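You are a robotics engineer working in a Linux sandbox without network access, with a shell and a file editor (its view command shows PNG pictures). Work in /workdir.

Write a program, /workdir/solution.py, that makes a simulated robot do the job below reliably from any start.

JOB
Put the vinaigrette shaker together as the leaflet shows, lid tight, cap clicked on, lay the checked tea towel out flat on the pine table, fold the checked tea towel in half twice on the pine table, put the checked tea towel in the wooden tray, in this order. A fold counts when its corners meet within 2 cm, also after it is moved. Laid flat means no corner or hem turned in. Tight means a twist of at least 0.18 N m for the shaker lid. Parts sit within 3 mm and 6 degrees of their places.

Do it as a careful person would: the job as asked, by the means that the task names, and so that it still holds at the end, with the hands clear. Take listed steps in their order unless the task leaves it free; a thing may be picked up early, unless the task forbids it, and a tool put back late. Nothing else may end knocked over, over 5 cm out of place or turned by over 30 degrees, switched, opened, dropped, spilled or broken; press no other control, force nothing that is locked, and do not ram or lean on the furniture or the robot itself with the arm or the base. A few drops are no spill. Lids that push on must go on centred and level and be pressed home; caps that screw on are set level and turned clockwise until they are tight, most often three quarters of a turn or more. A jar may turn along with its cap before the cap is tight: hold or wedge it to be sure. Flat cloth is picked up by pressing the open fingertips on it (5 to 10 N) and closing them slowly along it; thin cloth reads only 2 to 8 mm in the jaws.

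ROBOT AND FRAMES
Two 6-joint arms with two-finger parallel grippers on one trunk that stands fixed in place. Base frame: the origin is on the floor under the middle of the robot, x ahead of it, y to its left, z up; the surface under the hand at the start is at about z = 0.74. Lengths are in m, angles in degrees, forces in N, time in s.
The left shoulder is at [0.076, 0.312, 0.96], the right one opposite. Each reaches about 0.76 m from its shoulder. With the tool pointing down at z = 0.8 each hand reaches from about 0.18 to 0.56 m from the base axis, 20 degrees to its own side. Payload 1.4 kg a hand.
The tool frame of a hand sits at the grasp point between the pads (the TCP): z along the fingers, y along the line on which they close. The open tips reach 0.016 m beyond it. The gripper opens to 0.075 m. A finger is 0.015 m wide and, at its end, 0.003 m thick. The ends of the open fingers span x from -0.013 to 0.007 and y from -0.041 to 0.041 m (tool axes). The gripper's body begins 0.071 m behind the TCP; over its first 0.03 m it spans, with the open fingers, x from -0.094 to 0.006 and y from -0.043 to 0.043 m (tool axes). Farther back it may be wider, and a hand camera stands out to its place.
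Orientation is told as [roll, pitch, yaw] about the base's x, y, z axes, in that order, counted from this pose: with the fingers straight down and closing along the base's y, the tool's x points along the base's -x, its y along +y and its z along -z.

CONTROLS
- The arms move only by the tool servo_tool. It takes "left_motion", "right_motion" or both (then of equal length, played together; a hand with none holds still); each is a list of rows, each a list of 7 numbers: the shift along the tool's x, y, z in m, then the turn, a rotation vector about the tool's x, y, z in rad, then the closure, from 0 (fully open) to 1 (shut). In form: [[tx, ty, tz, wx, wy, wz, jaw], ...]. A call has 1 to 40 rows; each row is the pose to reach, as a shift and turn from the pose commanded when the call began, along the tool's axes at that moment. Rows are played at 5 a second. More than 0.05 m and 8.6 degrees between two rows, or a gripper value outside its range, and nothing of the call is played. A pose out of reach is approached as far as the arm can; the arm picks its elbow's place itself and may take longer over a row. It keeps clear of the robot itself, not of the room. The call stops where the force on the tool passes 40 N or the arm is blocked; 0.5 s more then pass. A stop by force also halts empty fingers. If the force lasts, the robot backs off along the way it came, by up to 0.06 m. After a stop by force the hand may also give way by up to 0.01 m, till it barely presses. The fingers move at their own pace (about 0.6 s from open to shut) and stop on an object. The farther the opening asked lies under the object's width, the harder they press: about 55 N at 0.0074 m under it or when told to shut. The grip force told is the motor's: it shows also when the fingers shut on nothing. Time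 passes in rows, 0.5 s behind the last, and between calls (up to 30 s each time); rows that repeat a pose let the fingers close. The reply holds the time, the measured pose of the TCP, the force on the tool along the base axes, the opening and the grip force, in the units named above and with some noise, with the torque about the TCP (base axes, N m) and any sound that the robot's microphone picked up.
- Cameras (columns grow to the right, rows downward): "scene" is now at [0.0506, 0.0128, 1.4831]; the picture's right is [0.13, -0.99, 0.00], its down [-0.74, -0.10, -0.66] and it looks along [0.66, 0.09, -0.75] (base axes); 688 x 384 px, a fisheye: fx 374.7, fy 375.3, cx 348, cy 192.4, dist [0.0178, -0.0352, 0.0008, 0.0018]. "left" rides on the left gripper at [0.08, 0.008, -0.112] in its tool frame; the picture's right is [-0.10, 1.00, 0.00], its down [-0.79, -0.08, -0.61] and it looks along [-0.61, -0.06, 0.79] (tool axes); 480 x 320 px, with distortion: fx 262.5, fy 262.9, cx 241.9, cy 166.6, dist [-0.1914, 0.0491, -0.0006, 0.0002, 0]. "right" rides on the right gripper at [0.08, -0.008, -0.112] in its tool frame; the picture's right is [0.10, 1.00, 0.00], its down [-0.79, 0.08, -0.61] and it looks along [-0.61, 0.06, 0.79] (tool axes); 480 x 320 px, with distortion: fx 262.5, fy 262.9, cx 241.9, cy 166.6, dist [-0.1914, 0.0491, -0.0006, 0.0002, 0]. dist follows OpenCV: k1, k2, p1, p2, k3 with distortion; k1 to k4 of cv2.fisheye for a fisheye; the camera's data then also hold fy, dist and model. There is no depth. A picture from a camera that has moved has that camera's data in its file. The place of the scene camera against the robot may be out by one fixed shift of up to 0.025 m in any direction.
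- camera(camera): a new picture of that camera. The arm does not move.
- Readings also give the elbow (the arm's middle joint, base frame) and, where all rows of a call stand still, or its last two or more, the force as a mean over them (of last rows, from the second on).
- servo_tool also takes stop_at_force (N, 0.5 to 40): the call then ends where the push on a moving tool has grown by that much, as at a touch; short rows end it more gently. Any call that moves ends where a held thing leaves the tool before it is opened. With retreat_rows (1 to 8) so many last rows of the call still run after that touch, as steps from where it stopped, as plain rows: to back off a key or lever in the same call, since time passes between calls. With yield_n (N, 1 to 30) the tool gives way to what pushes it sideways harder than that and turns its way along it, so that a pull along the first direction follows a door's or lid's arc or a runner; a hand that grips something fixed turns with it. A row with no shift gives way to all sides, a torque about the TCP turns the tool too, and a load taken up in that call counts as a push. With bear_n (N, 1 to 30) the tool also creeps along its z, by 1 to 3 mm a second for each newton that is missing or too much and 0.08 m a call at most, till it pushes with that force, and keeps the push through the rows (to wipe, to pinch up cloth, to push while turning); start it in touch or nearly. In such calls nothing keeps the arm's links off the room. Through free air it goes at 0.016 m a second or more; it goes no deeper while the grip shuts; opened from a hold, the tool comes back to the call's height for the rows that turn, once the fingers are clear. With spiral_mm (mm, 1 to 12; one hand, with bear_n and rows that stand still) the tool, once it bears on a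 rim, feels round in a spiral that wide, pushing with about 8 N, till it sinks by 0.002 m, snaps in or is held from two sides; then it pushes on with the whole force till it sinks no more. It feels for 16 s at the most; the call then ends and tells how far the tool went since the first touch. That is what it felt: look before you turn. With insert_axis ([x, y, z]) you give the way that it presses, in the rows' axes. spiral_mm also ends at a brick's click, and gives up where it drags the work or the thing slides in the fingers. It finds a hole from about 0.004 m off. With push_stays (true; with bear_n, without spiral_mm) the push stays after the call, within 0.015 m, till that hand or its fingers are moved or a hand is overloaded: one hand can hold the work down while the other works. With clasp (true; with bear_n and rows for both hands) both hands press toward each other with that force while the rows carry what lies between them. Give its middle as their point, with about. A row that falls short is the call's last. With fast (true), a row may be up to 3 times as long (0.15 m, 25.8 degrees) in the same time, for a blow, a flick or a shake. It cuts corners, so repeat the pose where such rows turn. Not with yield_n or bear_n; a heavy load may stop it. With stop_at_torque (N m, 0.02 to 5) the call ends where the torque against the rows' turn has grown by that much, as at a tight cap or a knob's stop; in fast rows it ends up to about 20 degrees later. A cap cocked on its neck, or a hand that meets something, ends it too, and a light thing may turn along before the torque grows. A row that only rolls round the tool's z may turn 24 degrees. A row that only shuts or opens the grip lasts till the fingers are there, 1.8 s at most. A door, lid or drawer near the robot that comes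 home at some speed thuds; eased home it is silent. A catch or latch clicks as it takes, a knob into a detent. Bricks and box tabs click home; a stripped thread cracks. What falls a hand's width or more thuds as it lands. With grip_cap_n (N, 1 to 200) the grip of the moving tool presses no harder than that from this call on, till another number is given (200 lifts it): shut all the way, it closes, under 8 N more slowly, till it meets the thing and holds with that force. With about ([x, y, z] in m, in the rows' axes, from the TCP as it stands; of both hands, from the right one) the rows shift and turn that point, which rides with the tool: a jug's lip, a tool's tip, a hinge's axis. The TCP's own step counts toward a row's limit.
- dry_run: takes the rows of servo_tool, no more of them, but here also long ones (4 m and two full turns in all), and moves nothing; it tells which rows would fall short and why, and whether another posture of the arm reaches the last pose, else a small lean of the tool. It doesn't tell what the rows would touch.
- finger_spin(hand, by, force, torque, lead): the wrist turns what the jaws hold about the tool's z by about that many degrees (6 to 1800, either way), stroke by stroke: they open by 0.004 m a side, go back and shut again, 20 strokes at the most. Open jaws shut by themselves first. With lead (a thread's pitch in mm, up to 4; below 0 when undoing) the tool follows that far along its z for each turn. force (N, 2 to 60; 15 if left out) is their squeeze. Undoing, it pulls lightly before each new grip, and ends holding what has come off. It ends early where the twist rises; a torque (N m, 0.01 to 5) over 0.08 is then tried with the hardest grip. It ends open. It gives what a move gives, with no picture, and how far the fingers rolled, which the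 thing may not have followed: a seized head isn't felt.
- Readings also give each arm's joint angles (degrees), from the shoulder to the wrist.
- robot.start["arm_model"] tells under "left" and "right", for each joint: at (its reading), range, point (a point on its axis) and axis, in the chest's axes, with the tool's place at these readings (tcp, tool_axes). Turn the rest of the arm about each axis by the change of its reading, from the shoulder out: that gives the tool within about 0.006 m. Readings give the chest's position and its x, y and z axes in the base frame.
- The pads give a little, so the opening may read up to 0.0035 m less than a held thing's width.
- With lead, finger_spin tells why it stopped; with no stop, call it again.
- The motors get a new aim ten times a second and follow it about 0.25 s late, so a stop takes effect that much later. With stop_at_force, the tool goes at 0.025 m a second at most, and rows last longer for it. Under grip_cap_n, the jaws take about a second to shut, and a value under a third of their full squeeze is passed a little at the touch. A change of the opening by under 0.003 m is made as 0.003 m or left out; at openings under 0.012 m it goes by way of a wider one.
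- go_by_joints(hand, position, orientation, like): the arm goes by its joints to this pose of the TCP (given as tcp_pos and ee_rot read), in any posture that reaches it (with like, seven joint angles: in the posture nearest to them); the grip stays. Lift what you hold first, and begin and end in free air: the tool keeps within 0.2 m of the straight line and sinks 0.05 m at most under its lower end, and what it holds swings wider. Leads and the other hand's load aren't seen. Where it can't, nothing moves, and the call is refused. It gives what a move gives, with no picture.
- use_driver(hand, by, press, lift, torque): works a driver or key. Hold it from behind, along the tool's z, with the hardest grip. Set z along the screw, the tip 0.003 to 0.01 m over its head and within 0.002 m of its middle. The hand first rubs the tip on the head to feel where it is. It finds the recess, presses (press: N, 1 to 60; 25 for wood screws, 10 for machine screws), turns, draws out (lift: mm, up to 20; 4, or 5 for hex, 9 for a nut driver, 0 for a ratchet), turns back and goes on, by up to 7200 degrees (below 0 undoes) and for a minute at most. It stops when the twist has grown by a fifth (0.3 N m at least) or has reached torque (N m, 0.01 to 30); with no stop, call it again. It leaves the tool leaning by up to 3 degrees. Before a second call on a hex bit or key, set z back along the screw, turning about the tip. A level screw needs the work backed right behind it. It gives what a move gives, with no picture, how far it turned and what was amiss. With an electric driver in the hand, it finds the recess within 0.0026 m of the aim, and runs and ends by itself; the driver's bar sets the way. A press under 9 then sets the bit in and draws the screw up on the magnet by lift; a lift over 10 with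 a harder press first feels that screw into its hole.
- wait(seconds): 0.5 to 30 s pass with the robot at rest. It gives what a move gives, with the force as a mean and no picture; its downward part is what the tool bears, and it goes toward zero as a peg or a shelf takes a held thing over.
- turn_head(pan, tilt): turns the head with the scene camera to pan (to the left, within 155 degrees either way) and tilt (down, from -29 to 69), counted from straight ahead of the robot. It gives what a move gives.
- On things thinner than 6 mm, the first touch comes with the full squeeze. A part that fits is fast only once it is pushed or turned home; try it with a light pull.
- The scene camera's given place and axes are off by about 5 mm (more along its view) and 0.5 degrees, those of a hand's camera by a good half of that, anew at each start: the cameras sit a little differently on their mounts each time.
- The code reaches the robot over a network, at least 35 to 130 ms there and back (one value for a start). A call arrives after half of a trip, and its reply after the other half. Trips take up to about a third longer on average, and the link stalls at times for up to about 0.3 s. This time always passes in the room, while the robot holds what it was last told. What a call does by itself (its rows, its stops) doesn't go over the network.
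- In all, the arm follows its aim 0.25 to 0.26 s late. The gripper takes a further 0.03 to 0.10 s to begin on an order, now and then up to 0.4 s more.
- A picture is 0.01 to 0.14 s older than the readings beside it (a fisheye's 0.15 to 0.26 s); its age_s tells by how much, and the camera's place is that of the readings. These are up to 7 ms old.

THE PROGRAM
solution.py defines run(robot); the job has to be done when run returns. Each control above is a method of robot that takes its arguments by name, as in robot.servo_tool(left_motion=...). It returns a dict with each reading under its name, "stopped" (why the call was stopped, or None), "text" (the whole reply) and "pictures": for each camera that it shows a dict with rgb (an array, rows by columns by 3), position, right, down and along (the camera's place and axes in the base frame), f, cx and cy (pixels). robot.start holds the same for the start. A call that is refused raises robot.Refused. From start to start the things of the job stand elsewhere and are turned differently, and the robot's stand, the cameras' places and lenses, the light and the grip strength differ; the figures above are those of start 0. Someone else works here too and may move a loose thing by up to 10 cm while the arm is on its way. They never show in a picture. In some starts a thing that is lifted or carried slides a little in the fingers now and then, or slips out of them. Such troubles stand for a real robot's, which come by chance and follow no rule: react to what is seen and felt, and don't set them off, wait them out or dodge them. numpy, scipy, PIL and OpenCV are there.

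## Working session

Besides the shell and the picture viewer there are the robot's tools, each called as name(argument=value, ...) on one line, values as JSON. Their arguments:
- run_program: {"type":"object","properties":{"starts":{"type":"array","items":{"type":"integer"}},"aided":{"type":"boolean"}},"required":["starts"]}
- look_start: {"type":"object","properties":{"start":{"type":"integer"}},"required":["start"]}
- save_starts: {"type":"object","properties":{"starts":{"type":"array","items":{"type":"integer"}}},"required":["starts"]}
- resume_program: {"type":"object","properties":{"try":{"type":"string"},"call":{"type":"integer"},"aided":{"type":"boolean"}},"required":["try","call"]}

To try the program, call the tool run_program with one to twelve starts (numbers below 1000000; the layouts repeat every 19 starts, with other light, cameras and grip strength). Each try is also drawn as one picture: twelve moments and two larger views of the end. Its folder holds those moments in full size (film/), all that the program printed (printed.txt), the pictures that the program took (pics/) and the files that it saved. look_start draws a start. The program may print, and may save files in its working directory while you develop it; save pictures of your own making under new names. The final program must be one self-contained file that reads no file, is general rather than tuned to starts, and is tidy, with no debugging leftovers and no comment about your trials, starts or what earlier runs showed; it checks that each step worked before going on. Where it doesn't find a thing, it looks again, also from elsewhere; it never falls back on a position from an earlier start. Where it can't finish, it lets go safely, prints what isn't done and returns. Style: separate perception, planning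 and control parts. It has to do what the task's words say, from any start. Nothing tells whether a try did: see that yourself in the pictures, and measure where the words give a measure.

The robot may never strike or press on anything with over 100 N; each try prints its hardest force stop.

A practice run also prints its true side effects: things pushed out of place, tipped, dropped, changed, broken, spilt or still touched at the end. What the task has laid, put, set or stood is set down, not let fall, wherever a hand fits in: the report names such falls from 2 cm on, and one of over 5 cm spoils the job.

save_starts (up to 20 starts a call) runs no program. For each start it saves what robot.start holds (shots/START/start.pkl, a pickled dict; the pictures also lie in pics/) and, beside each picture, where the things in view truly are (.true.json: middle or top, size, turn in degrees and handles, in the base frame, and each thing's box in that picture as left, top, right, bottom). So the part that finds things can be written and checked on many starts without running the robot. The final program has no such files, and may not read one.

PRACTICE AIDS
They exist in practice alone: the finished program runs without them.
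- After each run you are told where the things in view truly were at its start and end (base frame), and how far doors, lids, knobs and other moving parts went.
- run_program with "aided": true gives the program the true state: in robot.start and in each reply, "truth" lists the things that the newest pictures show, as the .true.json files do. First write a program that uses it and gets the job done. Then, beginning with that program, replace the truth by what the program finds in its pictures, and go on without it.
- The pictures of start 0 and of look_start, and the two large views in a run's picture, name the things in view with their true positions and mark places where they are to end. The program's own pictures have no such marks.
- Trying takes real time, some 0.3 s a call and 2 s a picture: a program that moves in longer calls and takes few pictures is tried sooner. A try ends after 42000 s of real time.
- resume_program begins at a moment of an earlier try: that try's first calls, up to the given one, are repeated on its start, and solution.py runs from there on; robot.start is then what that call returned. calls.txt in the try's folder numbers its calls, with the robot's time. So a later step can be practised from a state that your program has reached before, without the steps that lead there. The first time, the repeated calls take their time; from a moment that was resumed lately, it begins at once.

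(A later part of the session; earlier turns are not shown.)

View /workdir/view/a.png

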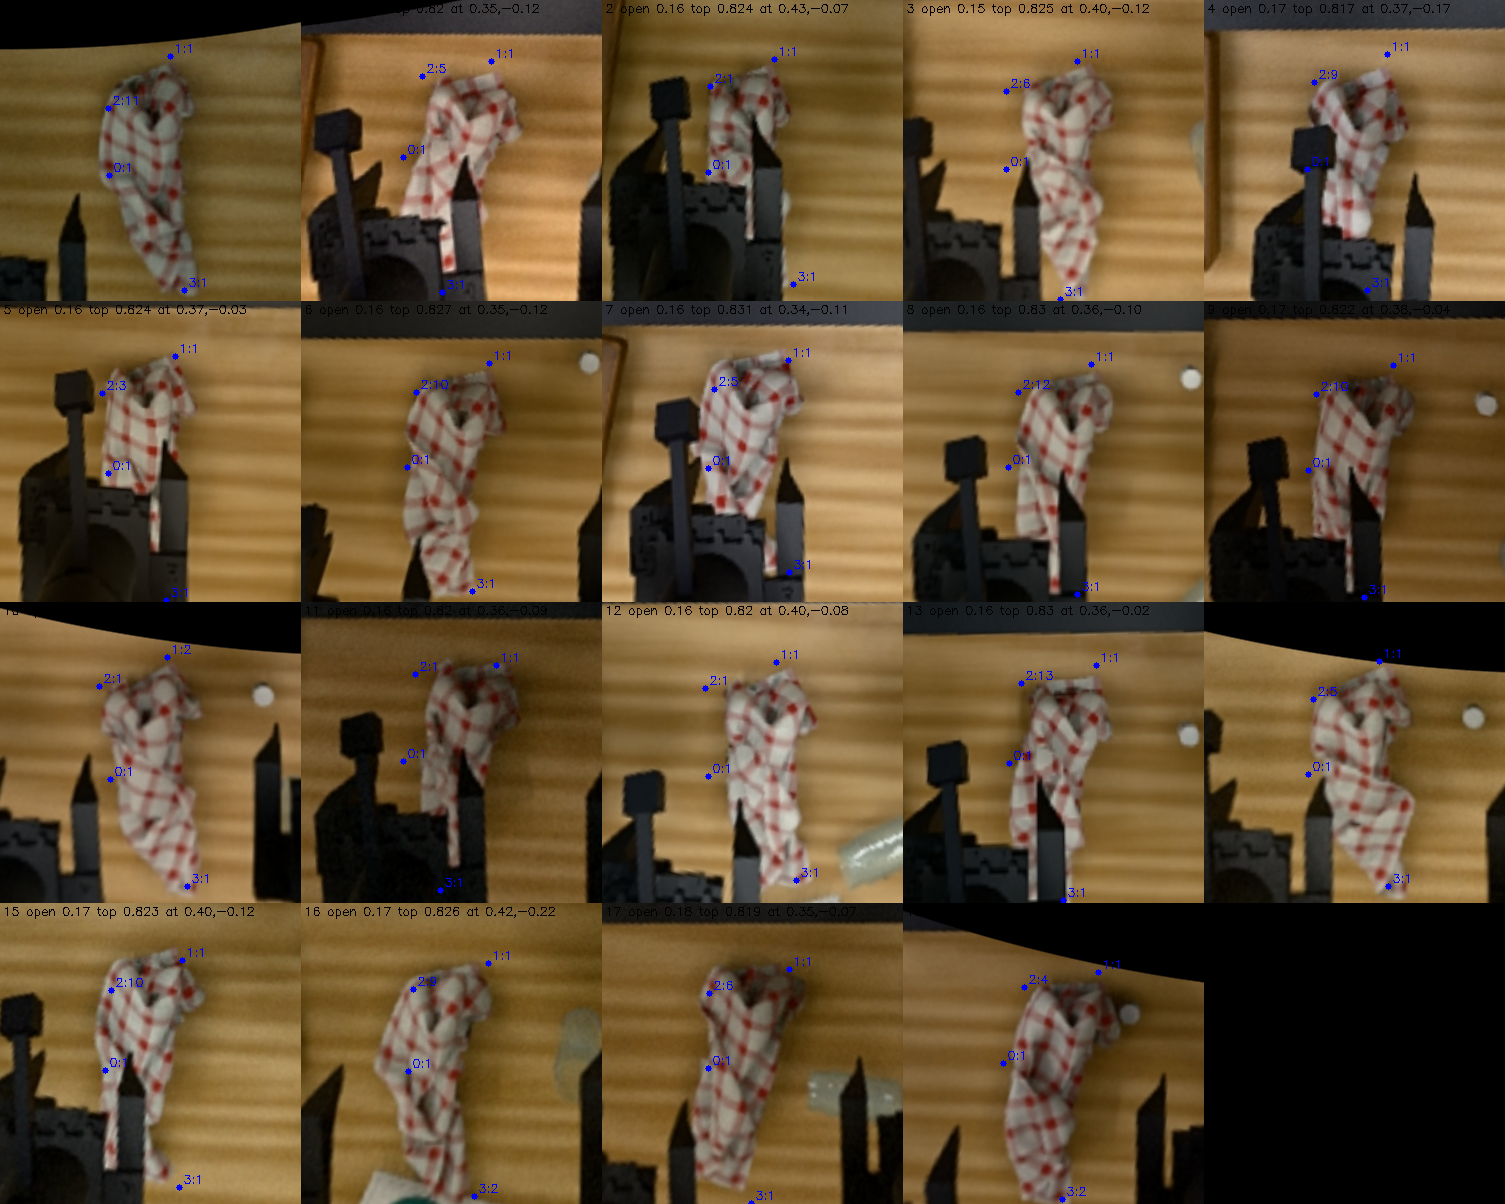

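```bash
cd /workdir/dev; sed -n '60,90p' x14.py; for s in 57 58 60 61 62 66 67 73; do echo "== $s"; grep -v "settle\|pressed\|stretch \|checkpoint" ../runs/030_start$s/trace.txt | awk '/corner right|corner left/{f=1} f' | grep "pinched\|trailed\|stretched\|flaps\|TROUBLE\|laid" | cut -c1-170 | head -16; done
```

```text
    for tries in range(3):
        try:
            job.take_ends(); job.take_flaps(*job.lay_doubled(0.46)); job.take_hem(*job.lay_doubled(0.52)); job.lay_from_hem(); break
        except Trouble as t:
            trace('TROUBLE',t,level=0)
            if job.grips: job.put_down(*job.grips)
            job.withdraw()
    checkpoint('laid',rig,(layout,parts,job.spread))
    k=int(np.asarray(robot.start['pictures']['scene']['rgb']).sum())%4; trace('variant',k,level=0)
    fold1(job); fold2(job,min(k,1))
    stow(job,*[(1,-1),(1,-1),(0,-1),(0,1)][k])
== 57
[285] pinched 0.0025 -7.448 holds c0 at [-15.   2.  10.]
[296] pinched 0.0018 -12.01 holds c2 at [-11.   2.  19.]
[308] stretched 0.621 open 0.14 top 1.109 [ 0.27  -0.392  1.094] [0.306 0.001 0.861] [0.275 0.241 1.109] [ 0.301 -0.17   0.85 ]
[310] flaps [(array([ 0.338, -0.007,  0.74 ]), 80, 11, 'c1 err [-2.  2. -1.]'), (array([ 0.335, -0.155,  0.74 ]), 123, 1, 'c3 err [-28.  10.  -1.]')] open 0.39 top 0.84 [
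[323] pinched 0.002 -24.11 holds c1 at [-3.  3. -3.]
[330] stretched 0.4505 open 0.13 top 1.145 [ 0.427 -0.313  1.134] [0.449 0.144 1.126] [0.487 0.164 0.816] [ 0.467 -0.023  1.015]
[337] laid open 0.44 top 0.767 [ 0.238 -0.329  0.757] [0.216 0.125 0.741] [0.548 0.184 0.748] [ 0.324 -0.04   0.753] sides [455. 337. 317. 302.] diag [599. 198.]
[348] pinched 0.002 45.2 holds c2 at [10. 11. 11.]
[360] pinched 0.0027 -60.4 holds c0 at [ 12. -29.  16.]
== 58
[316] pinched 0.0026 39.32 holds c1 at [ 3.  3. -1.]
[331] pinched 0.0018 -51.27 holds c3 at [ 14. -22.   7.]
== 60
[344] pinched 0.0025 9.203 holds c0 at [-17.  -1.   6.]
[353] pinched 0.0025 -1.104 holds c2 at [-17.  -2.   8.]
[365] stretched 0.62 open 0.13 top 1.103 [ 0.275 -0.407  1.1  ] [ 0.299 -0.005  0.864] [0.28  0.242 1.102] [ 0.295 -0.17   0.856]
[367] flaps [(array([ 0.331, -0.017,  0.74 ]), 91, 10, 'c1 err [ 1. -0. -1.]'), (array([ 0.333, -0.154,  0.74 ]), 107, 1, 'c3 err [-28.  11.  -1.]')] open 0.39 top 0.838 
[382] pinched 0.0021 -10.05 holds c1 at [-16.   1.  -4.]
[388] stretched 0.4412 open 0.13 top 1.149 [ 0.431 -0.318  1.131] [0.444 0.141 1.122] [0.487 0.152 0.82 ] [ 0.466 -0.008  1.015]
[395] laid open 0.45 top 0.762 [ 0.248 -0.317  0.747] [0.221 0.134 0.741] [0.55  0.207 0.746] [ 0.339 -0.007  0.749] sides [452. 337. 301. 323.] diag [605. 184.]
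[408] pinched 0.0017 44.7 holds c2 at [14. 10.  7.]
[424] pinched 0.003 -45.49 holds c0 at [  6.  -2. -10.]
== 61
== 62
[327] pinched 0.0024 -17.12 holds c2 at [ 5.  2. 19.]
[338] pinched 0.0022 -2.872 holds c0 at [-14.   1.  10.]
[350] stretched 0.6239 open 0.13 top 1.11 [ 0.274 -0.367  1.099] [0.311 0.046 0.854] [0.313 0.268 1.11 ] [ 0.306 -0.118  0.86 ]
[352] flaps [(array([0.344, 0.04 , 0.74 ]), 85, 31, 'c1 err [-3. -4. -1.]'), (array([ 0.386, -0.104,  0.74 ]), 135, 1, 'c3 err [ 1. 16. -1.]')] open 0.38 top 0.843 [ 0.52
[365] pinched 0.0022 -16.61 holds c1 at [-1.  4.  2.]
[373] stretched 0.4667 open 0.1 top 1.145 [ 0.434 -0.3    1.126] [0.479 0.18  1.128] [0.503 0.172 0.81 ] [ 0.475 -0.3    0.837]
[380] laid open 0.95 top 0.76 [ 0.231 -0.281  0.757] [0.252 0.201 0.742] [0.595 0.202 0.741] [ 0.566 -0.292  0.741] sides [483. 343. 495. 336.] diag [605. 585.]
[393] pinched 0.0024 41.34 holds c2 at [ 4.  5. -2.]
[404] pinched 0.0016 -48.83 holds c3 at [ 6. -2. -8.]
== 66
== 67
[286] pinched 0.0023 -0.6441 holds c2 at [-11.   3.   6.]
[296] pinched 0.002 10.65 holds c0 at [-11.  -4.   9.]
[308] stretched 0.6248 open 0.11 top 1.107 [ 0.282 -0.345  1.101] [0.28  0.077 0.848] [0.287 0.305 1.099] [ 0.305 -0.096  0.86 ]
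[310] flaps [(array([0.318, 0.067, 0.74 ]), 98, 30, 'c1 err [  3.  -3. -10.]'), None] open 0.41 top 0.84 [ 0.527 -0.344  0.835] [0.315 0.07  0.75 ] [0.532 0.285 0.829] [ 
[310] TROUBLE the towel's corners do not show
[316] TROUBLE the right hand cannot get at a corner of the towel
[319] TROUBLE the right hand cannot get at a corner of the towel
[322] laid open 0.55 top 0.765 [ 0.54  -0.322  0.754] [0.316 0.072 0.75 ] [0.576 0.292 0.751] [ 0.377 -0.103  0.741] sides [453. 341. 442. 273.] diag [615. 186.]
[335] pinched 0.002 44.81 holds c2 at [ 2.  1. -6.]
[346] pinched 0 -45.05 holds c0 at [  1.  -6. -21.]
== 73
```

```bash
cd /workdir/dev; for s in 57 58 60 61 62 66 67 73; do echo "== $s"; grep "pinched\|trailed\|stretched\|flaps\|TROUBLE" ../runs/030_start$s/trace.txt | sed 's/array//g; s/ open.*//' | cut -c1-150 | head -9; done; python3 - <<'E'
from env import *
from v9 import mark
ims=[]
for s in (57,58,60,61,62,66,67,73):
    L=load_log(f'030_start{s}'); calls=[int(l[1:l.index(']')]) for l in L['lines'] if 'flaps' in l][:2]
    for c in calls:
        v=[v for v in L['views'] if v.fisheye and abs(v.call-c)<=1][-1]; im=mark(v)[100:384,130:600].copy(); cv2.putText(im,f'{s}:{c}',(3,12),0,0.5,(255,255,255),1); ims.append(im)
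show(ims,4,0.85)
E
```

```text
== 57
[246] pinched 0.0025 -0.1216 holds c3 at [-2. -3. -8.]
[251] trailed Corner(tip=([ 0.39 , -0.112,  0.74 ]), inward=([-0.394, -0.919,  0.   ]), angle=90) c1 err [-13.  -4.  -5.]
[258] pinched 0.0035 -113.5 holds c1 at [20. 19. -6.]
[267] stretched 0.5197
[269] flaps [(([0.325, 0.014, 0.74 ]), 80, 7, 'c2 err [-6.  1. -2.]'), (([ 0.312, -0.102,  0.74 ]), 93, 24, 'c0 err [-5.  0. -1.]')]
[285] pinched 0.0025 -7.448 holds c0 at [-15.   2.  10.]
[296] pinched 0.0018 -12.01 holds c2 at [-11.   2.  19.]
[308] stretched 0.621
[310] flaps [(([ 0.338, -0.007,  0.74 ]), 80, 11, 'c1 err [-2.  2. -1.]'), (([ 0.335, -0.155,  0.74 ]), 123, 1, 'c3 err [-28.  10.  -1.]')]
== 58
[269] pinched 0.0018 0.04857 holds c3 at [19. 15.  5.]
[274] trailed Corner(tip=([ 0.366, -0.143,  0.74 ]), inward=([-0.372, -0.928,  0.   ]), angle=90) c1 err [-10.  -2.  -1.]
[282] pinched 0.0034 -111.9 holds c1 at [ 9. 22. -8.]
[291] stretched 0.5182
[293] flaps [None, (([ 0.312, -0.184,  0.74 ]), 93, 30, 'c0 err [ 3.  1. -4.]')]
[293] TROUBLE the towel's corners do not show
[299] TROUBLE the right hand cannot get at a corner of the towel
[302] TROUBLE the right hand cannot get at a corner of the towel
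[316] pinched 0.0026 39.32 holds c1 at [ 3.  3. -1.]
== 60
[268] pinched 0.0032 -0.07126 holds c3 at [ 4. -2. -8.]
[273] trailed Corner(tip=([ 0.277, -0.133,  0.74 ]), inward=([ 0.467, -0.884,  0.   ]), angle=90) c1 err [-71.  16.  -1.]
[281] pinched 0.0036 -62.15 holds c1 at [ 42.   4. -21.]
[288] stretched 0.4914
[290] flaps [None, (([ 0.26 , -0.225,  0.74 ]), 90, 38, 'c0 err [ 2.  1. -1.]')]
[290] TROUBLE the towel's corners do not show
[303] pinched 0.0029 -0.2606 holds c3 at [ 9. -4. -9.]
[308] trailed Corner(tip=([ 0.345, -0.082,  0.74 ]), inward=([ 0.351, -0.936,  0.   ]), angle=90) c1 err [12. -1. -5.]
[316] pinched 0.0021 -69.66 holds c1 at [-18.  16.   7.]
== 61
[130] TROUBLE put the lid on the lid is no longer where it was
[319] pinched 0.0029 -0.0355 holds c3 at [ 28.   6. -16.]
[324] trailed Corner(tip=([ 0.303, -0.163,  0.74 ]), inward=([ 0.219, -0.976,  0.   ]), angle=90) c1 err [-42.   4.  -1.]
[332] pinched 0.0044 -77.14 holds c1 at [  2.  14. -19.]
[341] stretched 0.5189
[343] flaps [None, (([ 0.301, -0.201,  0.74 ]), 92, 33, 'c0 err [-4.  2. -1.]')]
[343] TROUBLE the towel's corners do not show
[357] pinched 0.0024 -1.105 holds c3 at [ -45. -138.  -54.]
[360] TROUBLE the left hand cannot get at a corner of the towel
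== 62
[282] pinched 0.0024 0.188 holds c3 at [ 12.   6. -18.]
[287] trailed Corner(tip=([ 0.383, -0.108,  0.74 ]), inward=([ 0.04 , -0.999,  0.   ]), angle=90) c1 err [-2. -3. -1.]
[295] pinched 0.002 -87.83 holds c1 at [-6. 25. -1.]
[309] stretched 0.5878
[311] flaps [(([0.37 , 0.031, 0.74 ]), 104, 28, 'c2 err [ 0. -3. -4.]'), (([ 0.356, -0.123,  0.74 ]), 100, 13, 'c0 err [-0. -1. -2.]')]
[327] pinched 0.0024 -17.12 holds c2 at [ 5.  2. 19.]
[338] pinched 0.0022 -2.872 holds c0 at [-14.   1.  10.]
[350] stretched 0.6239
[352] flaps [(([0.344, 0.04 , 0.74 ]), 85, 31, 'c1 err [-3. -4. -1.]'), (([ 0.386, -0.104,  0.74 ]), 135, 1, 'c3 err [ 1. 16. -1.]')]
== 66
[246] pinched 0 -0.1437 holds c3 at [ 19.  39. -25.]
[246] TROUBLE the right hand has no hold on the towel
[258] pinched 0.0017 -0.4148 holds c3 at [ 10.  58. -26.]
[263] trailed Corner(tip=([ 0.342, -0.211,  0.74 ]), inward=([-0.177, -0.984,  0.   ]), angle=90) c1 err [  0. -10.  -3.]
[269] pinched 0.0021 -100.9 holds c1 at [ 3. 23. -8.]
[277] stretched 0.5073
[279] flaps [None, (([ 0.273, -0.062,  0.74 ]), 122, 1, 'c0 err [-9. -4. -1.]')]
[279] TROUBLE the towel's corners do not show
[296] pinched 0.0021 45.05 holds c1 at [-30.  71.  -5.]
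== 67
[248] pinched 0.0073 0.09016 holds c3 at [13. -0. -4.]
[253] trailed Corner(tip=([ 0.392, -0.126,  0.74 ]), inward=([-0.375, -0.927,  0.   ]), angle=90) c1 err [-2. -4. -1.]
[259] pinched 0.002 -112.2 holds c1 at [ 5. 20. -9.]
[270] stretched 0.5493
[272] flaps [(([0.318, 0.018, 0.74 ]), 92, 27, 'c2 err [-2. -7. -1.]'), (([ 0.319, -0.147,  0.74 ]), 92, 11, 'c0 err [-1. -2. -1.]')]
[286] pinched 0.0023 -0.6441 holds c2 at [-11.   3.   6.]
[296] pinched 0.002 10.65 holds c0 at [-11.  -4.   9.]
[308] stretched 0.6248
[310] flaps [(([0.318, 0.067, 0.74 ]), 98, 30, 'c1 err [  3.  -3. -10.]'), None]
== 73
[126] TROUBLE put the lid on the lid is no longer where it was
[313] pinched 0.0032 -0.3061 holds c3 at [14. -1. -3.]
[318] trailed Corner(tip=([ 0.386, -0.186,  0.74 ]), inward=([-0.013, -1.   ,  0.   ]), angle=90) c1 err [ -4. -10.  -2.]
[327] pinched 0.0022 -91.05 holds c1 at [-0. 20. -9.]
[340] stretched 0.576
[341] TROUBLE the arm was stopped: out of reach
[355] pinched 0.0032 0.06174 holds c0 at [-62.  34. -15.]
[358] TROUBLE the left hand cannot get at a corner of the towel
[374] pinched 0 -0.1225 holds c0 at [-122.   29.  -11.]
```

View /workdir/view/a.png

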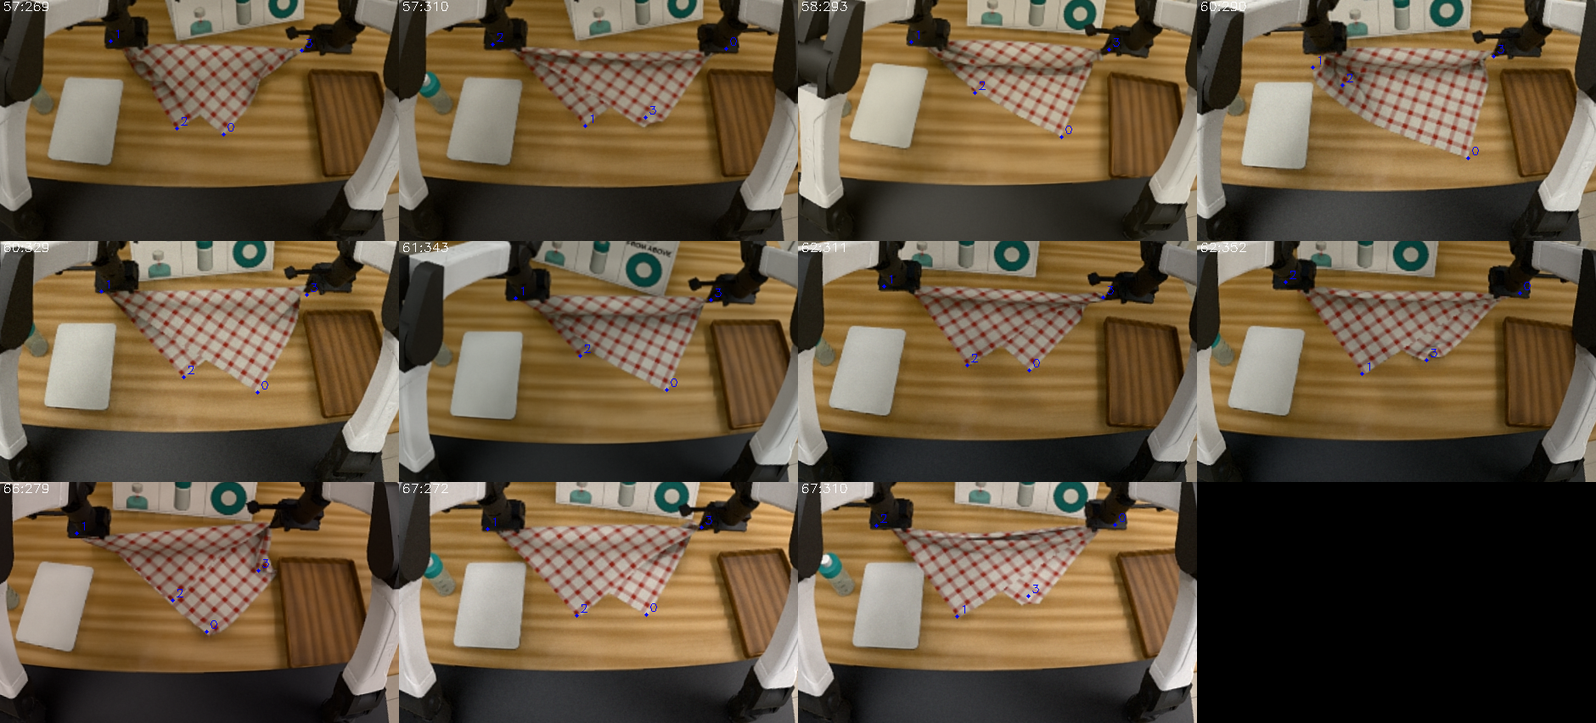

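```bash
cd /workdir/dev; sed -n '1,140p' src/30_planning.py; cat fk.py
```

```text
# ======================================================================================
# Planning
# ======================================================================================

WIDEST = 0.075
OVERHEAD = 0.935
PLATFORM_FRONT, PLATFORM_TOP = 0.137, 0.89


def box_points(x, y, z):
    """Points all over the faces of a box, given its three ranges."""
    points = np.stack(np.meshgrid(*(np.linspace(*span, int((span[1] - span[0]) / 0.012) + 2) for span in (x, y, z))), -1)
    inner = np.zeros(points.shape[:3], bool)
    inner[1:-1, 1:-1, 1:-1] = True
    return points[~inner]


BODY_BOXES = [((-0.095, 0.012), (-0.08, 0.08), (-0.16, -0.066)), ((0.02, 0.095), (-0.022, 0.022), (-0.14, -0.097))]
BODY_POINTS = np.vstack([box_points(*box) for box in BODY_BOXES])
BODY_CORNERS = np.array([corner for box in BODY_BOXES for corner in itertools.product(*box)])


def gripper_points(gap):
    """Points on the gripper, in the tool frame. Each finger is a wedge that widens backward."""
    fingers = []
    for z in np.arange(0.016, -0.066, -0.008):
        back = np.interp(z, (-0.065, -0.022, 0, 0.016), (-0.09, -0.04, -0.02, -0.009))
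        for x in np.linspace(back, 0.006, int(-back / 0.009) + 2):
            fingers += [(x, side * (gap / 2 + out), z) for side in (-1, 1) for out in (0, 0.003 + 0.28 * (0.016 - z))]
    return np.vstack([fingers, BODY_POINTS])


def platform_gaps(points):
    return np.maximum(points[:, 0] - PLATFORM_FRONT, points[:, 2] - PLATFORM_TOP)


class Room:
    """What a gripper has to keep clear of."""

    def __init__(self, layout, parts, heap=True):
        heights = layout.heights * (layout.heights > BOARD_HEIGHT)
        if heap:
            depth = WORKTOP.cell * ndimage.distance_transform_edt(layout.heap)
            heights = np.maximum(heights, np.minimum(2 * depth, 0.075))
        self.layout = layout
        points = np.vstack([WORKTOP.points(TABLE + heights)[heights > 0]] + [part.surface() for part in parts])
        self.tree, self.plan = cKDTree(points), cKDTree(points[:, :2])

    def distance(self, points):
        """How far the nearest of the points is from anything but the table, up to 3 cm."""
        return min(self.tree.query(points, distance_upper_bound=0.03)[0].min(), platform_gaps(points).min(), 0.03)

    def clearance(self, pose, gap):
        """The same for a gripper. Its fingertips may come near the table, the rest of it not."""
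        local = gripper_points(gap)
        points = pose.to_base(local)
        over = points[:, 2] - TABLE - BOARD_HEIGHT * (self.layout.board.distance(points) < 0)
        return min(self.distance(points), (over + 0.008 * (local[:, 2] > -0.01)).min())

    def elbow_room(self, places):
        """The level distance of places from the nearest thing."""
        return self.plan.query(np.asarray(places)[..., :2])[0]


def body_gaps(balls):
    """How much room an arm's balls have before the robot keeps them from its own platform and trunk."""
    x, y, z = balls.T
    beyond = np.array([[x - 0.181, z - 0.854], [x, abs(y) - 0.2]])
    return np.linalg.norm(np.maximum(beyond, 0), axis=1).min(0) - Chain.RADII


def body_gap(arm, q):
    return body_gaps(arm.chain.balls(q)).min()


def ball_gaps(these, those):
    return norm(these[:, None] - those) - Chain.RADII[:, None] - Chain.RADII


def arm_gap(arms, poses):
    """The room between the two arms at {arm: Pose}; an arm that is not named stays where it is."""
    postures = {arm: arm.joints_for(poses[arm]) if arm in poses else arm.goal for arm in arms}
    balls = [arm.chain.balls(q) for arm, q in postures.items()]
    hands = [arm.chain.forward(q).to_base(BODY_POINTS[::3]) for arm, q in postures.items()]
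    return min(ball_gaps(*balls).min(),
               cKDTree(hands[0]).query(hands[1], distance_upper_bound=0.1)[0].min())


def leant_into_reach(arm, pose, margin=5, about=None):
    """The pose, leant about its TCP or another point no more than it takes for the arm to reach it; or None."""
    side = np.cross(heading(arm.outward(pose.p)), UP)
    for lean in sorted(range(-39, 121, 3), key=abs):
        leant = pose.turned(rotation(side * lean), pose.p if about is None else about)
        if arm.margin(leant) > margin:
            return leant
    return None


def reaching(arm, point, yaw=None, lean=0.0):
    """A pose at a point, as near to this yaw and outward lean as the arm can do."""
    out = arm.outward(point)
    yaw = out if yaw is None else out + np.clip(wrap(yaw - out), -100, 100)
    pose = leant_into_reach(arm, Pose(vec(point), tool_axes(yaw, lean, out)))
    if pose is None:
        raise Trouble(f"the {arm.name} arm does not reach {np.round(point, 2)}")
    return pose


def overhead(arm, pose, height=OVERHEAD):
    """The pose, raised to a height at which the hand passes over everything."""
    raised = Pose(at_height(pose.p, max(pose.p[2], height)), pose.R)
    return leant_into_reach(arm, raised) or reaching(arm, raised.p)


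def parking(arm):
    return Pose(vec(0.2, 0.5 * arm.side, 1.0), tool_axes(40 * arm.side, 10))


def board_viewpoints(arm, board):
    """Poses, high over the parts, from which a hand's camera sees the board in varied ways."""
    x, y = board.centre
    if arm.side > 0:
        places = [(0.24, y + 0.02, 0.94, 0), (x - 0.02, y + 0.09, 0.94, -80), (0.44, y - 0.02, 0.95, -110),
                  (x - 0.02, y - 0.09, 0.94, 75), (0.26, y - 0.17, 0.97, 40), (0.40, y - 0.2, 0.96, 70)]
    else:
        places = [(0.23, y - 0.17, 0.96, 25), (0.26, y - 0.24, 0.94, 65), (0.36, y - 0.20, 0.95, 95),
                  (0.42, y - 0.27, 0.93, 125), (0.34, y - 0.36, 0.98, 90)]
    return [reaching(arm, vec(point), yaw) for *point, yaw in places]


def tray_viewpoints(arm, tray):
    x, y = tray.centre
    places = [(x + 0.02, y - 0.02, 0.95, 40), (x + 0.09, y, 0.96, -10), (x, y - 0.03, 0.95, -95)]
    return [reaching(arm, vec(point), yaw) for *point, yaw in places]


def search_viewpoints(arm, board, wide):
    """Poses from which the camera covers where the parts may be; `wide` gives other ones."""
from fake import *
src=open('/tmp/x.py').read(); exec(src)
rig=FakeRig(sys.argv[1],sys.argv[2]); layout,parts,spread=rig.extra; job=Folder(rig,layout,parts.values()); job.parts=parts; rig.room=job.room
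n=rig.L['states'][sys.argv[2]][0]; rig.view=[v for v in rig.L['views'] if v.fisheye and v.call<=n+1][-1]; sol_dev.TRUTH.update(rig.view.truth)
resume=lambda r: job
if len(sys.argv)>3: exec(sys.argv[3])
import time; t0=time.time(); body(None); print(time.time()-t0,[l[10:] for l in sol_dev.LOG["lines"] if "carry" in l]); print("rows",rig.rows)
```

```bash
cd /workdir/dev; cat >> xp.py <<'E'
def strain(arms, postures, stations):
    residuals, balls = [], {arm: arm.chain.balls(postures.get(arm, arm.goal)) for arm in arms}
    for arm, station in stations.items():
        pose = arm.chain.true_pose(postures[arm], arm.errors)
        body = pose.to_base(BODY_CORNERS)
        residuals += [(pose.to_base(TIPS) - station.point) / 0.0002, wrap(yaw_of(pose) - station.yaw) / 2,
                      (pose.R[:, 2] - station.fingers) / 0.4, (pose.R[:, 2] - station.fingers) @ heading(station.yaw) / 0.015,
                      np.maximum(10 - np.minimum(postures[arm] - Chain.LOW, Chain.HIGH - postures[arm]), 0) / 1.5,
                      np.maximum(0.012 - body_gaps(balls[arm]), 0) / 0.002,
                      np.maximum(0.012 - np.minimum(platform_gaps(body), body[:, 2] - TABLE - TRAY_HEIGHT), 0) / 0.002]
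    return vec(*residuals, np.maximum(0.025 - ball_gaps(*balls.values()).min(0), 0) / 0.004)
def plan_pair(arms,spots,line,room,gap):
    options={}
    for arm,spot in spots.items():
        yaw=bearing(sum(spots.values())/2-spot); yaw=line+(0 if abs(wrap(yaw-line))<90 else 180)
        poses=[(pitch,tips_at(spot,tool_axes(yaw,pitch))) for pitch in range(-24,45,2)]
        options[arm]=[(cost,pose) for pitch,pose in poses if (cost:=0.3*awkwardness(arm,pose,room,gap)+(pitch/20)**4)<math.inf]
    for picks in sorted(itertools.product(*options.values()),key=lambda picks:sum(c for c,_ in picks)):
        poses=dict(zip(options,(p for _,p in picks)))
        if arm_gap(arms,poses)>0.027: return poses
    raise Trouble('no room for both hands')
E
./mk.sh xp.py 092_start62 turned 'foldY(job,d=-0.004,insets=(0.014,0.012),far=0.49)'; python3 fk.py 092_start62 turned
```

```text
resume 092_start62 call 423
  guard 0.023 33 37 0.051 [array([0.462, 0.005, 0.825]), array([ 0.337, -0.111,  0.81 ])]
  guard 0.028 2 4 0.043 [array([0.462, 0.005, 0.764]), array([ 0.338, -0.11 ,  0.749])]
  guard 0.028 1 2 0.043 [array([0.462, 0.005, 0.764]), array([ 0.338, -0.11 ,  0.749])]
  guard 0.028 0 2 0.043 [array([0.462, 0.005, 0.764]), array([ 0.338, -0.11 ,  0.749])]
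  guard 0.028 0 8 0.043 [array([0.462, 0.005, 0.764]), array([ 0.338, -0.11 ,  0.749])]
[0] fold2 c1-c0 [-293, 396, 6] c2-c3 [-287, 393, -1] c3-c0 [-13, 4, 1] max 498 498 open 0.51 top 0.753
4.7314841747283936 ['0.04 [(21, 21, -143, 0), (23, 23, 37, 0)]', '0.039 [(23, 23, -143, 0), (28, 28, 37, 0)]', '0.03 [(30, 30, -90, 0), (30, 30, 90, 0)]', '0.032 [(26, 15, -90, 0), (27, 23, 90, 0)]']
rows 192
```

resume_program(try="092_start62", call=423, aided=true)

```text
start 62: the program ran to its end; ended at 950 s after 33 calls; force stops 0; side effects: none; picture: runs/093_start62/film.png
truly, at the start (base frame, m): vinaigrette shaker middle [0.567, 0.199, 0.767], turned 81.0 degrees; strainer insert middle [0.406, 0.342, 0.754], turned -126.0 degrees; shaker lid middle [0.308, 0.396, 0.764], turned -136.0 degrees; spout cap middle [0.326, 0.236, 0.755], turned -21.0 degrees; checked tea towel middle [0.373, -0.029, 0.764], its own corners [[0.402, -0.084, 0.741], [0.246, 0.004, 0.741], [0.295, -0.092, 0.743], [0.57, -0.007, 0.741]], 16% lying open; pine table top [0.535, -0.05, 0.74], turned -90.0 degrees; linen tray top [0.336, -0.437, 0.745], turned -99.0 degrees; prep board middle [0.36, 0.296, 0.743], turned -94.0 degrees
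truly, at the end (base frame, m): vinaigrette shaker middle [0.387, 0.424, 0.8], turned 4.0 degrees; shaker lid middle [0.387, 0.424, 0.862], turned 98.0 degrees; spout cap middle [0.387, 0.424, 0.878], turned 9.0 degrees; checked tea towel middle [0.387, -0.071, 0.751], its own corners [[0.533, -0.106, 0.75], [0.425, -0.065, 0.741], [0.459, 0.03, 0.741], [0.47, 0.029, 0.743]], 27% lying open; pine table top [0.535, -0.05, 0.74], turned -90.0 degrees; linen tray top [0.336, -0.437, 0.745], turned -99.0 degrees; wooden tray middle [0.336, -0.437, 0.755], turned -99.0 degrees; prep board middle [0.36, 0.296, 0.743], turned -94.0 degrees
[456] fold2 c1-c0 [-108, 41, -9] c2-c3 [-11, 1, -2] c3-c0 [-63, 135, -7] max 155 155 open 0.27 top 0.779
real 188 calls 456
```

```bash
cd /workdir/dev; ./t.sh 093_start62 250; python3 z.py 093_start62:$(python3 -c "
from env import *
print('+'.join(str(v.call) for v in load_log('093_start62')['views'][3:]))") 4 0.65
```

```text
[424] sheet [184, 505] 37.1 [395, -46, 740]
[434] pressed [([-2, 1, 0], (8.2)), ([1, 1, 7], (12.1))]
[436] level left [(-0.21, 13), (0.07, -12), (-0.02, -1)] 10.6
[436] level right [(-0.02, 21), (0.07, 18), (0.27, 11)] 11.8
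[438] miss left [[-2, 4, -3], [-12, -9]]
[439] miss right [[-8, -7], [-2, -11]]
[440] [0.0022, 0.0028]
[440] checkpoint held2
[440] carry 0.027 [(20, 20, -143, 0), (23, 23, 37, 0)]
[441] carry 0.029 [(29, 29, -143, 0), (23, 23, 37, 0)]
[442] carry 0.017 [(28, 25, -90, 0), (28, 28, 90, 0)]
[445] hang [[538, -113, 1], [448, -72, 9], [497, 35, 24], [513, 24, 45]] [([5, 0, 6], {}), ([1, -4, 0], {})]
[445] [[508, 24, 256], [508, -128, 249]]
[445] carry 0.036 [(23, 20, -90, 0), (25, 23, 90, 0)]
[448] landed [[533, -106, 8], [425, -65, 1], [459, 30, 1], [470, 29, 3]] [([1, 2, 0], {}), ([7, 0, 2], {})]
[448] c1-c0 [-108, 41, -7] c2-c3 [-11, 1, -2] c3-c0 [-63, 135, -5] max 155 155 open 0.26 top 0.78
[452] opened [[533, -106, 11], [425, -65, 1], [459, 30, 1], [470, 30, 3]] [([2, -4, 3], {}), ([4, 0, 1], {})]
[456] fold2 c1-c0 [-108, 41, -9] c2-c3 [-11, 1, -2] c3-c0 [-63, 135, -7] max 155 155 open 0.27 top 0.779
[456] checkpoint fold2
```

View /workdir/view/a.png

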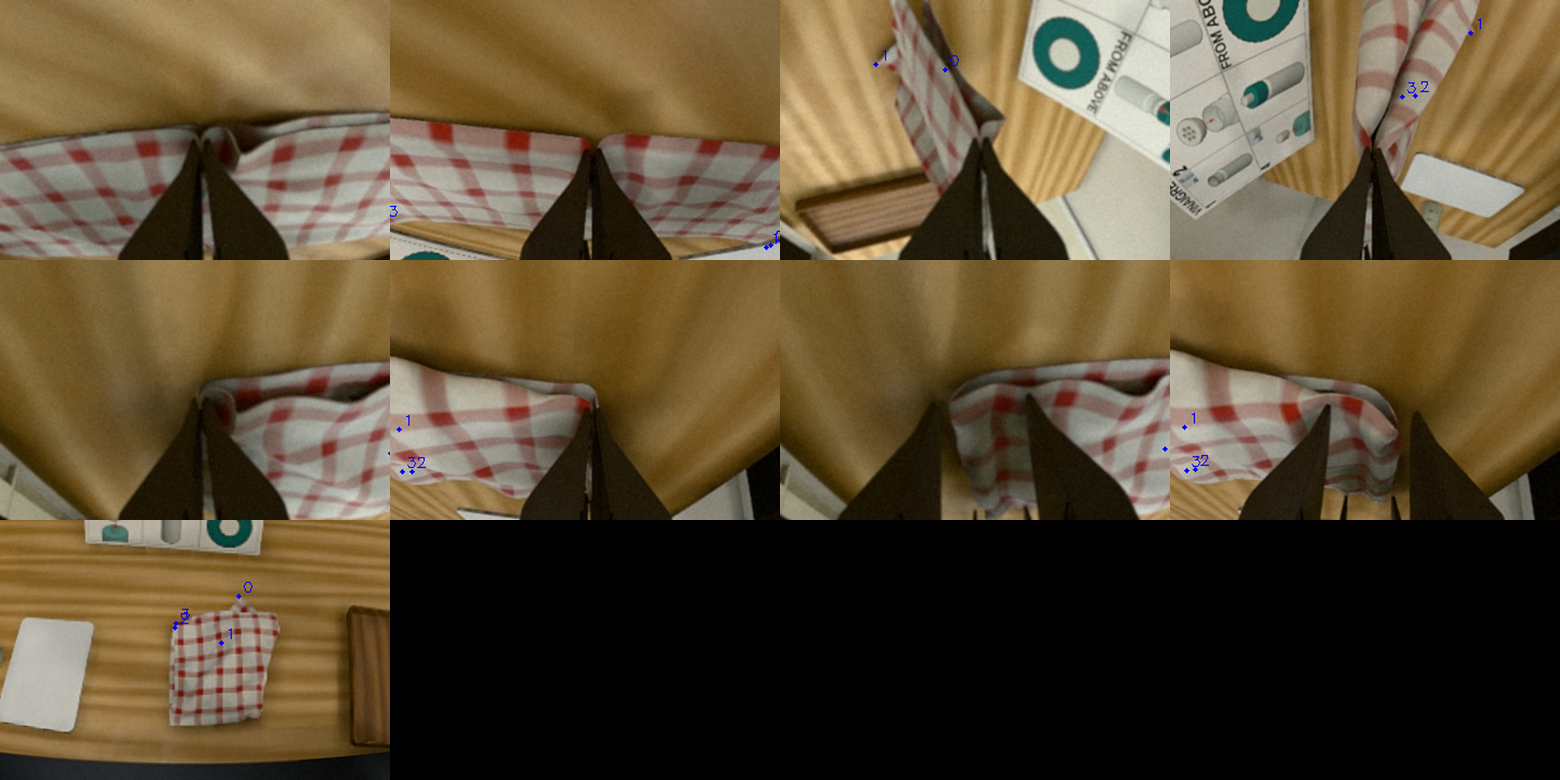

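```bash
cd /workdir/dev; cat >> xp.py <<'E'
def regrip(job,arm,shift,gap=0.03,force=4):
    rig=job.rig; job.holding.discard(arm); job.work_jaws({arm:np.zeros(3)},gap,rows=4); spy('let',arm)
    pose=arm.target.shifted(shift); rig.straight({arm:pose},pace=0.008)
    press(job,{arm:tips_at(at_height(pose.to_base(TIPS),TABLE),pose.R)},force)
    job.work_jaws({arm:np.zeros(3)},0,rows=6); spy('regrip',arm); rig.straight({arm:arm.pose.raised(0.006)},pace=0.01); job.holding.add(arm); trace(arm.opening); job.check_grips()
def foldY(job,d=0.0,insets=(0.032,0.012),last=0.012,far=0.49,gap=0.056,force=11,**o):
    L,R=job.rig.arms; S=sheet(job,40); w,l=S.size
    ridge2(job,S,{L:S.at(w/2-insets[0],d),R:S.at(-w/2+insets[1],d)},1,gap,force)
    cp(job,'first2',(0.14,S.yaw,list(job.sag.values())))
    regrip(job,L,heading(S.yaw)*(insets[0]-last))
    cp(job,'held2',(0.14,S.yaw,list(job.sag.values())))
    lay2(job,0.49*l-0.028,vec(far,-0.05),heading(180),90-S.yaw,**o); away(job,'fold2')
E
./mk.sh xp.py 092_start62 turned 'foldY(job,d=-0.004)'; python3 fk.py 092_start62 turned | tail -3
cat > zz.sh <<'E'
#!/bin/bash
# zz.sh RUN FIRST cols scale
cd /workdir/dev; python3 z.py $1:$(python3 -c "
from env import *
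print('+'.join(str(v.call) for v in load_log('$1')['views'][$2:]))") ${3:-4} ${4:-0.6}
E
chmod +x zz.sh
```

```text
resume 092_start62 call 423
[0] fold2 c1-c0 [-293, 396, 6] c2-c3 [-287, 393, -1] c3-c0 [-13, 4, 1] max 498 498 open 0.51 top 0.753
4.936931848526001 ['0.052 [(23, 23, -143, 0), (25, 25, 37, 0)]', '0.05 [(26, 26, -143, 0), (30, 30, 37, 0)]', '0.041 [(32, 32, -90, 0), (32, 32, 90, 0)]', '0.044 [(28, 19, -90, 0), (29, 21, 90, 0)]']
rows 226
```

resume_program(try="092_start62", call=423, aided=true)

```text
start 62: the program ran to its end; ended at 972 s after 42 calls; force stops 0; side effects: none; picture: runs/094_start62/film.png
truly, at the start (base frame, m): vinaigrette shaker middle [0.567, 0.199, 0.767], turned 81.0 degrees; strainer insert middle [0.406, 0.342, 0.754], turned -126.0 degrees; shaker lid middle [0.308, 0.396, 0.764], turned -136.0 degrees; spout cap middle [0.326, 0.236, 0.755], turned -21.0 degrees; checked tea towel middle [0.373, -0.029, 0.764], its own corners [[0.402, -0.084, 0.741], [0.246, 0.004, 0.741], [0.295, -0.092, 0.743], [0.57, -0.007, 0.741]], 16% lying open; pine table top [0.535, -0.05, 0.74], turned -90.0 degrees; linen tray top [0.336, -0.437, 0.745], turned -99.0 degrees; prep board middle [0.36, 0.296, 0.743], turned -94.0 degrees
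truly, at the end (base frame, m): vinaigrette shaker middle [0.387, 0.424, 0.8], turned 4.0 degrees; shaker lid middle [0.387, 0.424, 0.862], turned 98.0 degrees; spout cap middle [0.387, 0.424, 0.878], turned 9.0 degrees; checked tea towel middle [0.367, -0.048, 0.746], its own corners [[0.501, 0.023, 0.748], [0.49, 0.037, 0.741], [0.431, 0.066, 0.751], [0.484, 0.022, 0.748]], 27% lying open; pine table top [0.535, -0.05, 0.74], turned -90.0 degrees; linen tray top [0.336, -0.437, 0.745], turned -99.0 degrees; wooden tray middle [0.336, -0.437, 0.755], turned -99.0 degrees; prep board middle [0.36, 0.296, 0.743], turned -94.0 degrees
[465] fold2 c1-c0 [-11, 14, -7] c2-c3 [-53, 44, 3] c3-c0 [-17, -1, 0] max 82 82 open 0.27 top 0.77
real 296 calls 465
```

```bash
cd /workdir/dev; ./t.sh 094_start62 250; ./zz.sh 094_start62 3
```

```text
[424] sheet [184, 505] 37 [395, -46, 740]
[435] pressed [([-1, 2, 0], (13.8)), ([0, 1, 6], (13.1))]
[437] level left [(-0.26, 5), (-0.35, 14), (-0.16, -1)] 14.8
[437] level right [(0.12, 14), (0.22, 13), (0.22, 8)] 14.6
[439] miss left [[-5, 9], [-10, -10]]
[440] miss right [[-7, -7], [-5, -12]]
[441] [0.003, 0.0028]
[441] checkpoint first2
[443] let [[602, -186, 3], [338, 185, 4], [333, 185, 3], [589, -170, 5]] [([9, -5, 9], {})]
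[446] pressed [([1, 0, 2], (3.9))]
[448] regrip [[604, -184, 3], [342, 184, 1], [341, 183, 3], [590, -170, 3]] [([1, 0, -3], {})]
[449] 0.0042
[449] checkpoint held2
[449] carry 0.046 [(23, 23, -143, 0), (26, 26, 37, 0)]
[450] carry 0.043 [(33, 33, -144, 0), (26, 26, 37, 0)]
[451] carry 0.031 [(32, 28, -91, 0), (30, 30, 90, 0)]
[454] hang [[526, 30, 24], [497, 47, 25], [490, 70, 53], [525, 32, 48]] [([4, -2, 8], {}), ([3, 1, -2], {})]
[454] [[508, 23, 258], [508, -125, 248]]
[454] carry 0.051 [(25, 23, -91, 0), (28, 26, 90, 0)]
[457] landed [[501, 22, 8], [490, 37, 1], [431, 66, 11], [484, 21, 8]] [([2, -9, 3], {}), ([2, -7, -1], {})]
[457] c1-c0 [-11, 15, -7] c2-c3 [-53, 45, 3] c3-c0 [-17, -1, 0] max 83 83 open 0.25 top 0.776
[461] opened [[501, 23, 8], [490, 37, 1], [431, 66, 11], [484, 22, 8]] [([5, -10, 7], {}), ([3, -5, 0], {})]
[465] fold2 c1-c0 [-11, 14, -7] c2-c3 [-53, 44, 3] c3-c0 [-17, -1, 0] max 82 82 open 0.27 top 0.77
[465] checkpoint fold2
```

View /workdir/view/a.png

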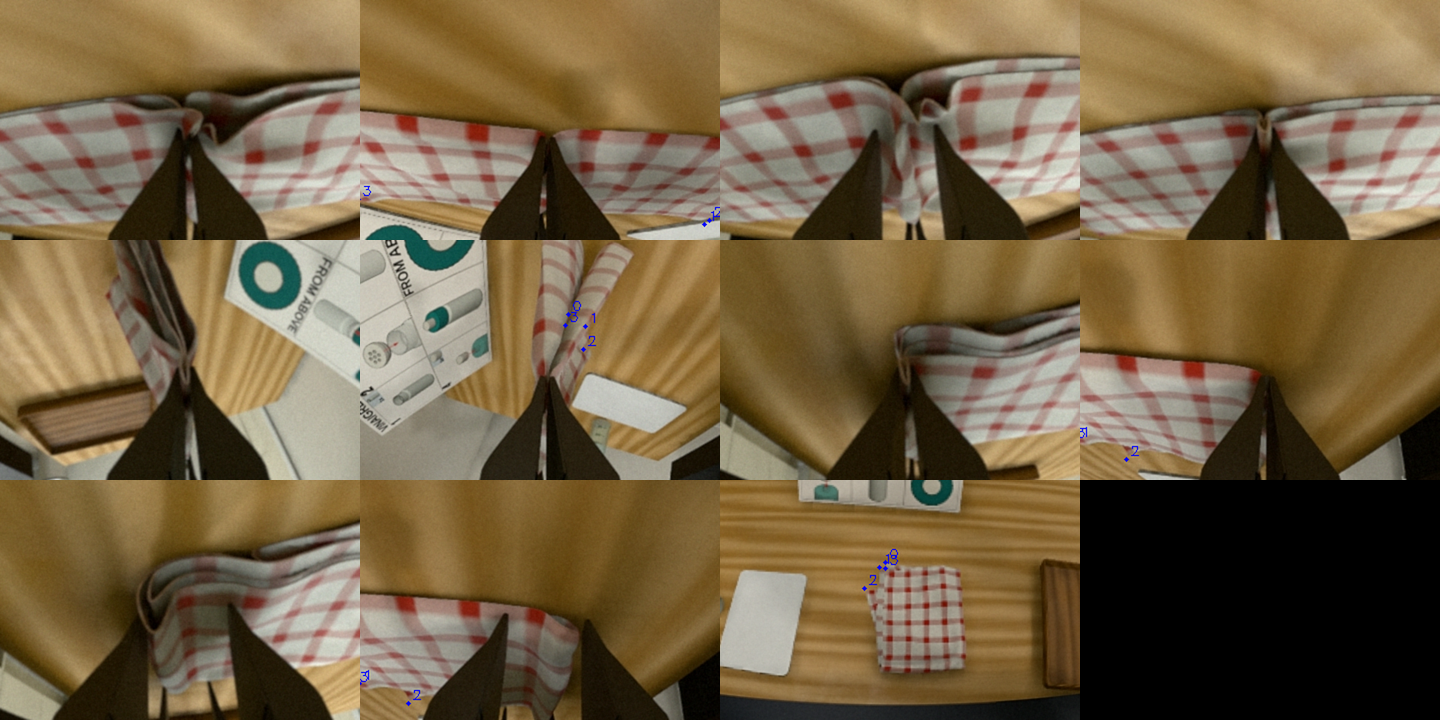

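```bash
cd /workdir/dev; cat >> xp.py <<'E'
def liftlook(job):
    rig=job.rig; L,R=rig.arms; drop,yaw,sag=job.extra; job.holding=set(rig.arms); st={a:station_of(a) for a in rig.arms}; d=unit(at_height(st[L].point-st[R].point,0))
    for h in (0.03,0.09,0.16,0.22,0.30):
        job.carry({a:[replace(s,point=at_height(s.point,TABLE+h)+d*a.side*0.002)] for a,s in st.items()},hold=3,pace=0.012,push={a:d*a.side*4 for a in rig.arms}); spy('h',None); trace(mm(norm(C()-fingertips(L))),mm(norm(C()-fingertips(R))),mm(norm(fingertips(L)-fingertips(R))),L.opening,R.opening)
    spy('hang',L,R)
E
sed -i 's/for a in arms\])$/for a in arms if a])/' dbg.py
./mk.sh xp.py 094_start62 held2 'liftlook(job)'
```

```text
resume 094_start62 call 449
```

resume_program(try="094_start62", call=449, aided=true)

```text
start 62: the program ran to its end; ended at 952 s after 12 calls; force stops 0; side effects: checked towel is still touched; picture: runs/095_start62/film.png
truly, at the start (base frame, m): vinaigrette shaker middle [0.567, 0.199, 0.767], turned 81.0 degrees; strainer insert middle [0.406, 0.342, 0.754], turned -126.0 degrees; shaker lid middle [0.308, 0.396, 0.764], turned -136.0 degrees; spout cap middle [0.326, 0.236, 0.755], turned -21.0 degrees; checked tea towel middle [0.373, -0.029, 0.764], its own corners [[0.402, -0.084, 0.741], [0.246, 0.004, 0.741], [0.295, -0.092, 0.743], [0.57, -0.007, 0.741]], 16% lying open; pine table top [0.535, -0.05, 0.74], turned -90.0 degrees; linen tray top [0.336, -0.437, 0.745], turned -99.0 degrees; prep board middle [0.36, 0.296, 0.743], turned -94.0 degrees
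truly, at the end (base frame, m): vinaigrette shaker middle [0.387, 0.424, 0.8], turned 4.0 degrees; shaker lid middle [0.387, 0.424, 0.862], turned 98.0 degrees; spout cap middle [0.387, 0.424, 0.878], turned 9.0 degrees; checked tea towel middle [0.41, -0.042, 0.932], its own corners [[0.472, -0.014, 0.803], [0.468, 0.019, 0.804], [0.482, 0.036, 0.83], [0.474, -0.011, 0.828]], 5% lying open; pine table top [0.535, -0.05, 0.74], turned -90.0 degrees; linen tray top [0.336, -0.437, 0.745], turned -99.0 degrees; shaker leaflet middle [0.772, 0.039, 0.873], turned -96.0 degrees; prep board middle [0.36, 0.296, 0.743], turned -94.0 degrees
real 70 calls 461
```

```bash
cd /workdir/dev; ./t.sh 095_start62 250 | grep -v carry; python3 - <<'E'
from env import *
from v9 import mark
ims=[]
for v in load_log('095_start62')['views']:
    ims.append(cv2.resize(mark(v)[90:330,220:500] if v.fisheye else mark(v)[0:240,100:380],(520,446),interpolation=cv2.INTER_CUBIC))
show(ims,3,1.0)
E
```

```text
[451] h [[602, -178, 3], [342, 184, 1], [343, 182, 4], [588, -164, 4]] []
[451] [229, 220, 218, 210] [272, 276, 273, 254] 145 0.0042 0.0028
[453] h [[583, -145, 3], [370, 164, 2], [373, 161, 4], [568, -132, 4]] []
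[453] [208, 207, 203, 190] [262, 272, 268, 245] 145 0.0042 0.0028
[455] h [[539, -96, 4], [415, 110, 1], [418, 107, 2], [524, -84, 5]] []
[455] [200, 198, 195, 187] [251, 267, 265, 239] 145 0.004 0.0028
[457] h [[481, -43, 1], [459, 38, 1], [465, 34, 2], [468, -31, 5]] []
[457] [221, 219, 217, 214] [265, 281, 281, 258] 145 0.004 0.0028
[459] h [[471, -14, 63], [469, 18, 63], [484, 34, 90], [473, -10, 88]] []
[459] [239, 239, 216, 214] [278, 288, 280, 260] 146 0.004 0.0028
[461] hang [[472, -14, 63], [468, 19, 64], [482, 35, 90], [474, -11, 88]] [([2, 1, 1], {}), ([6, 2, 0], {})]
```

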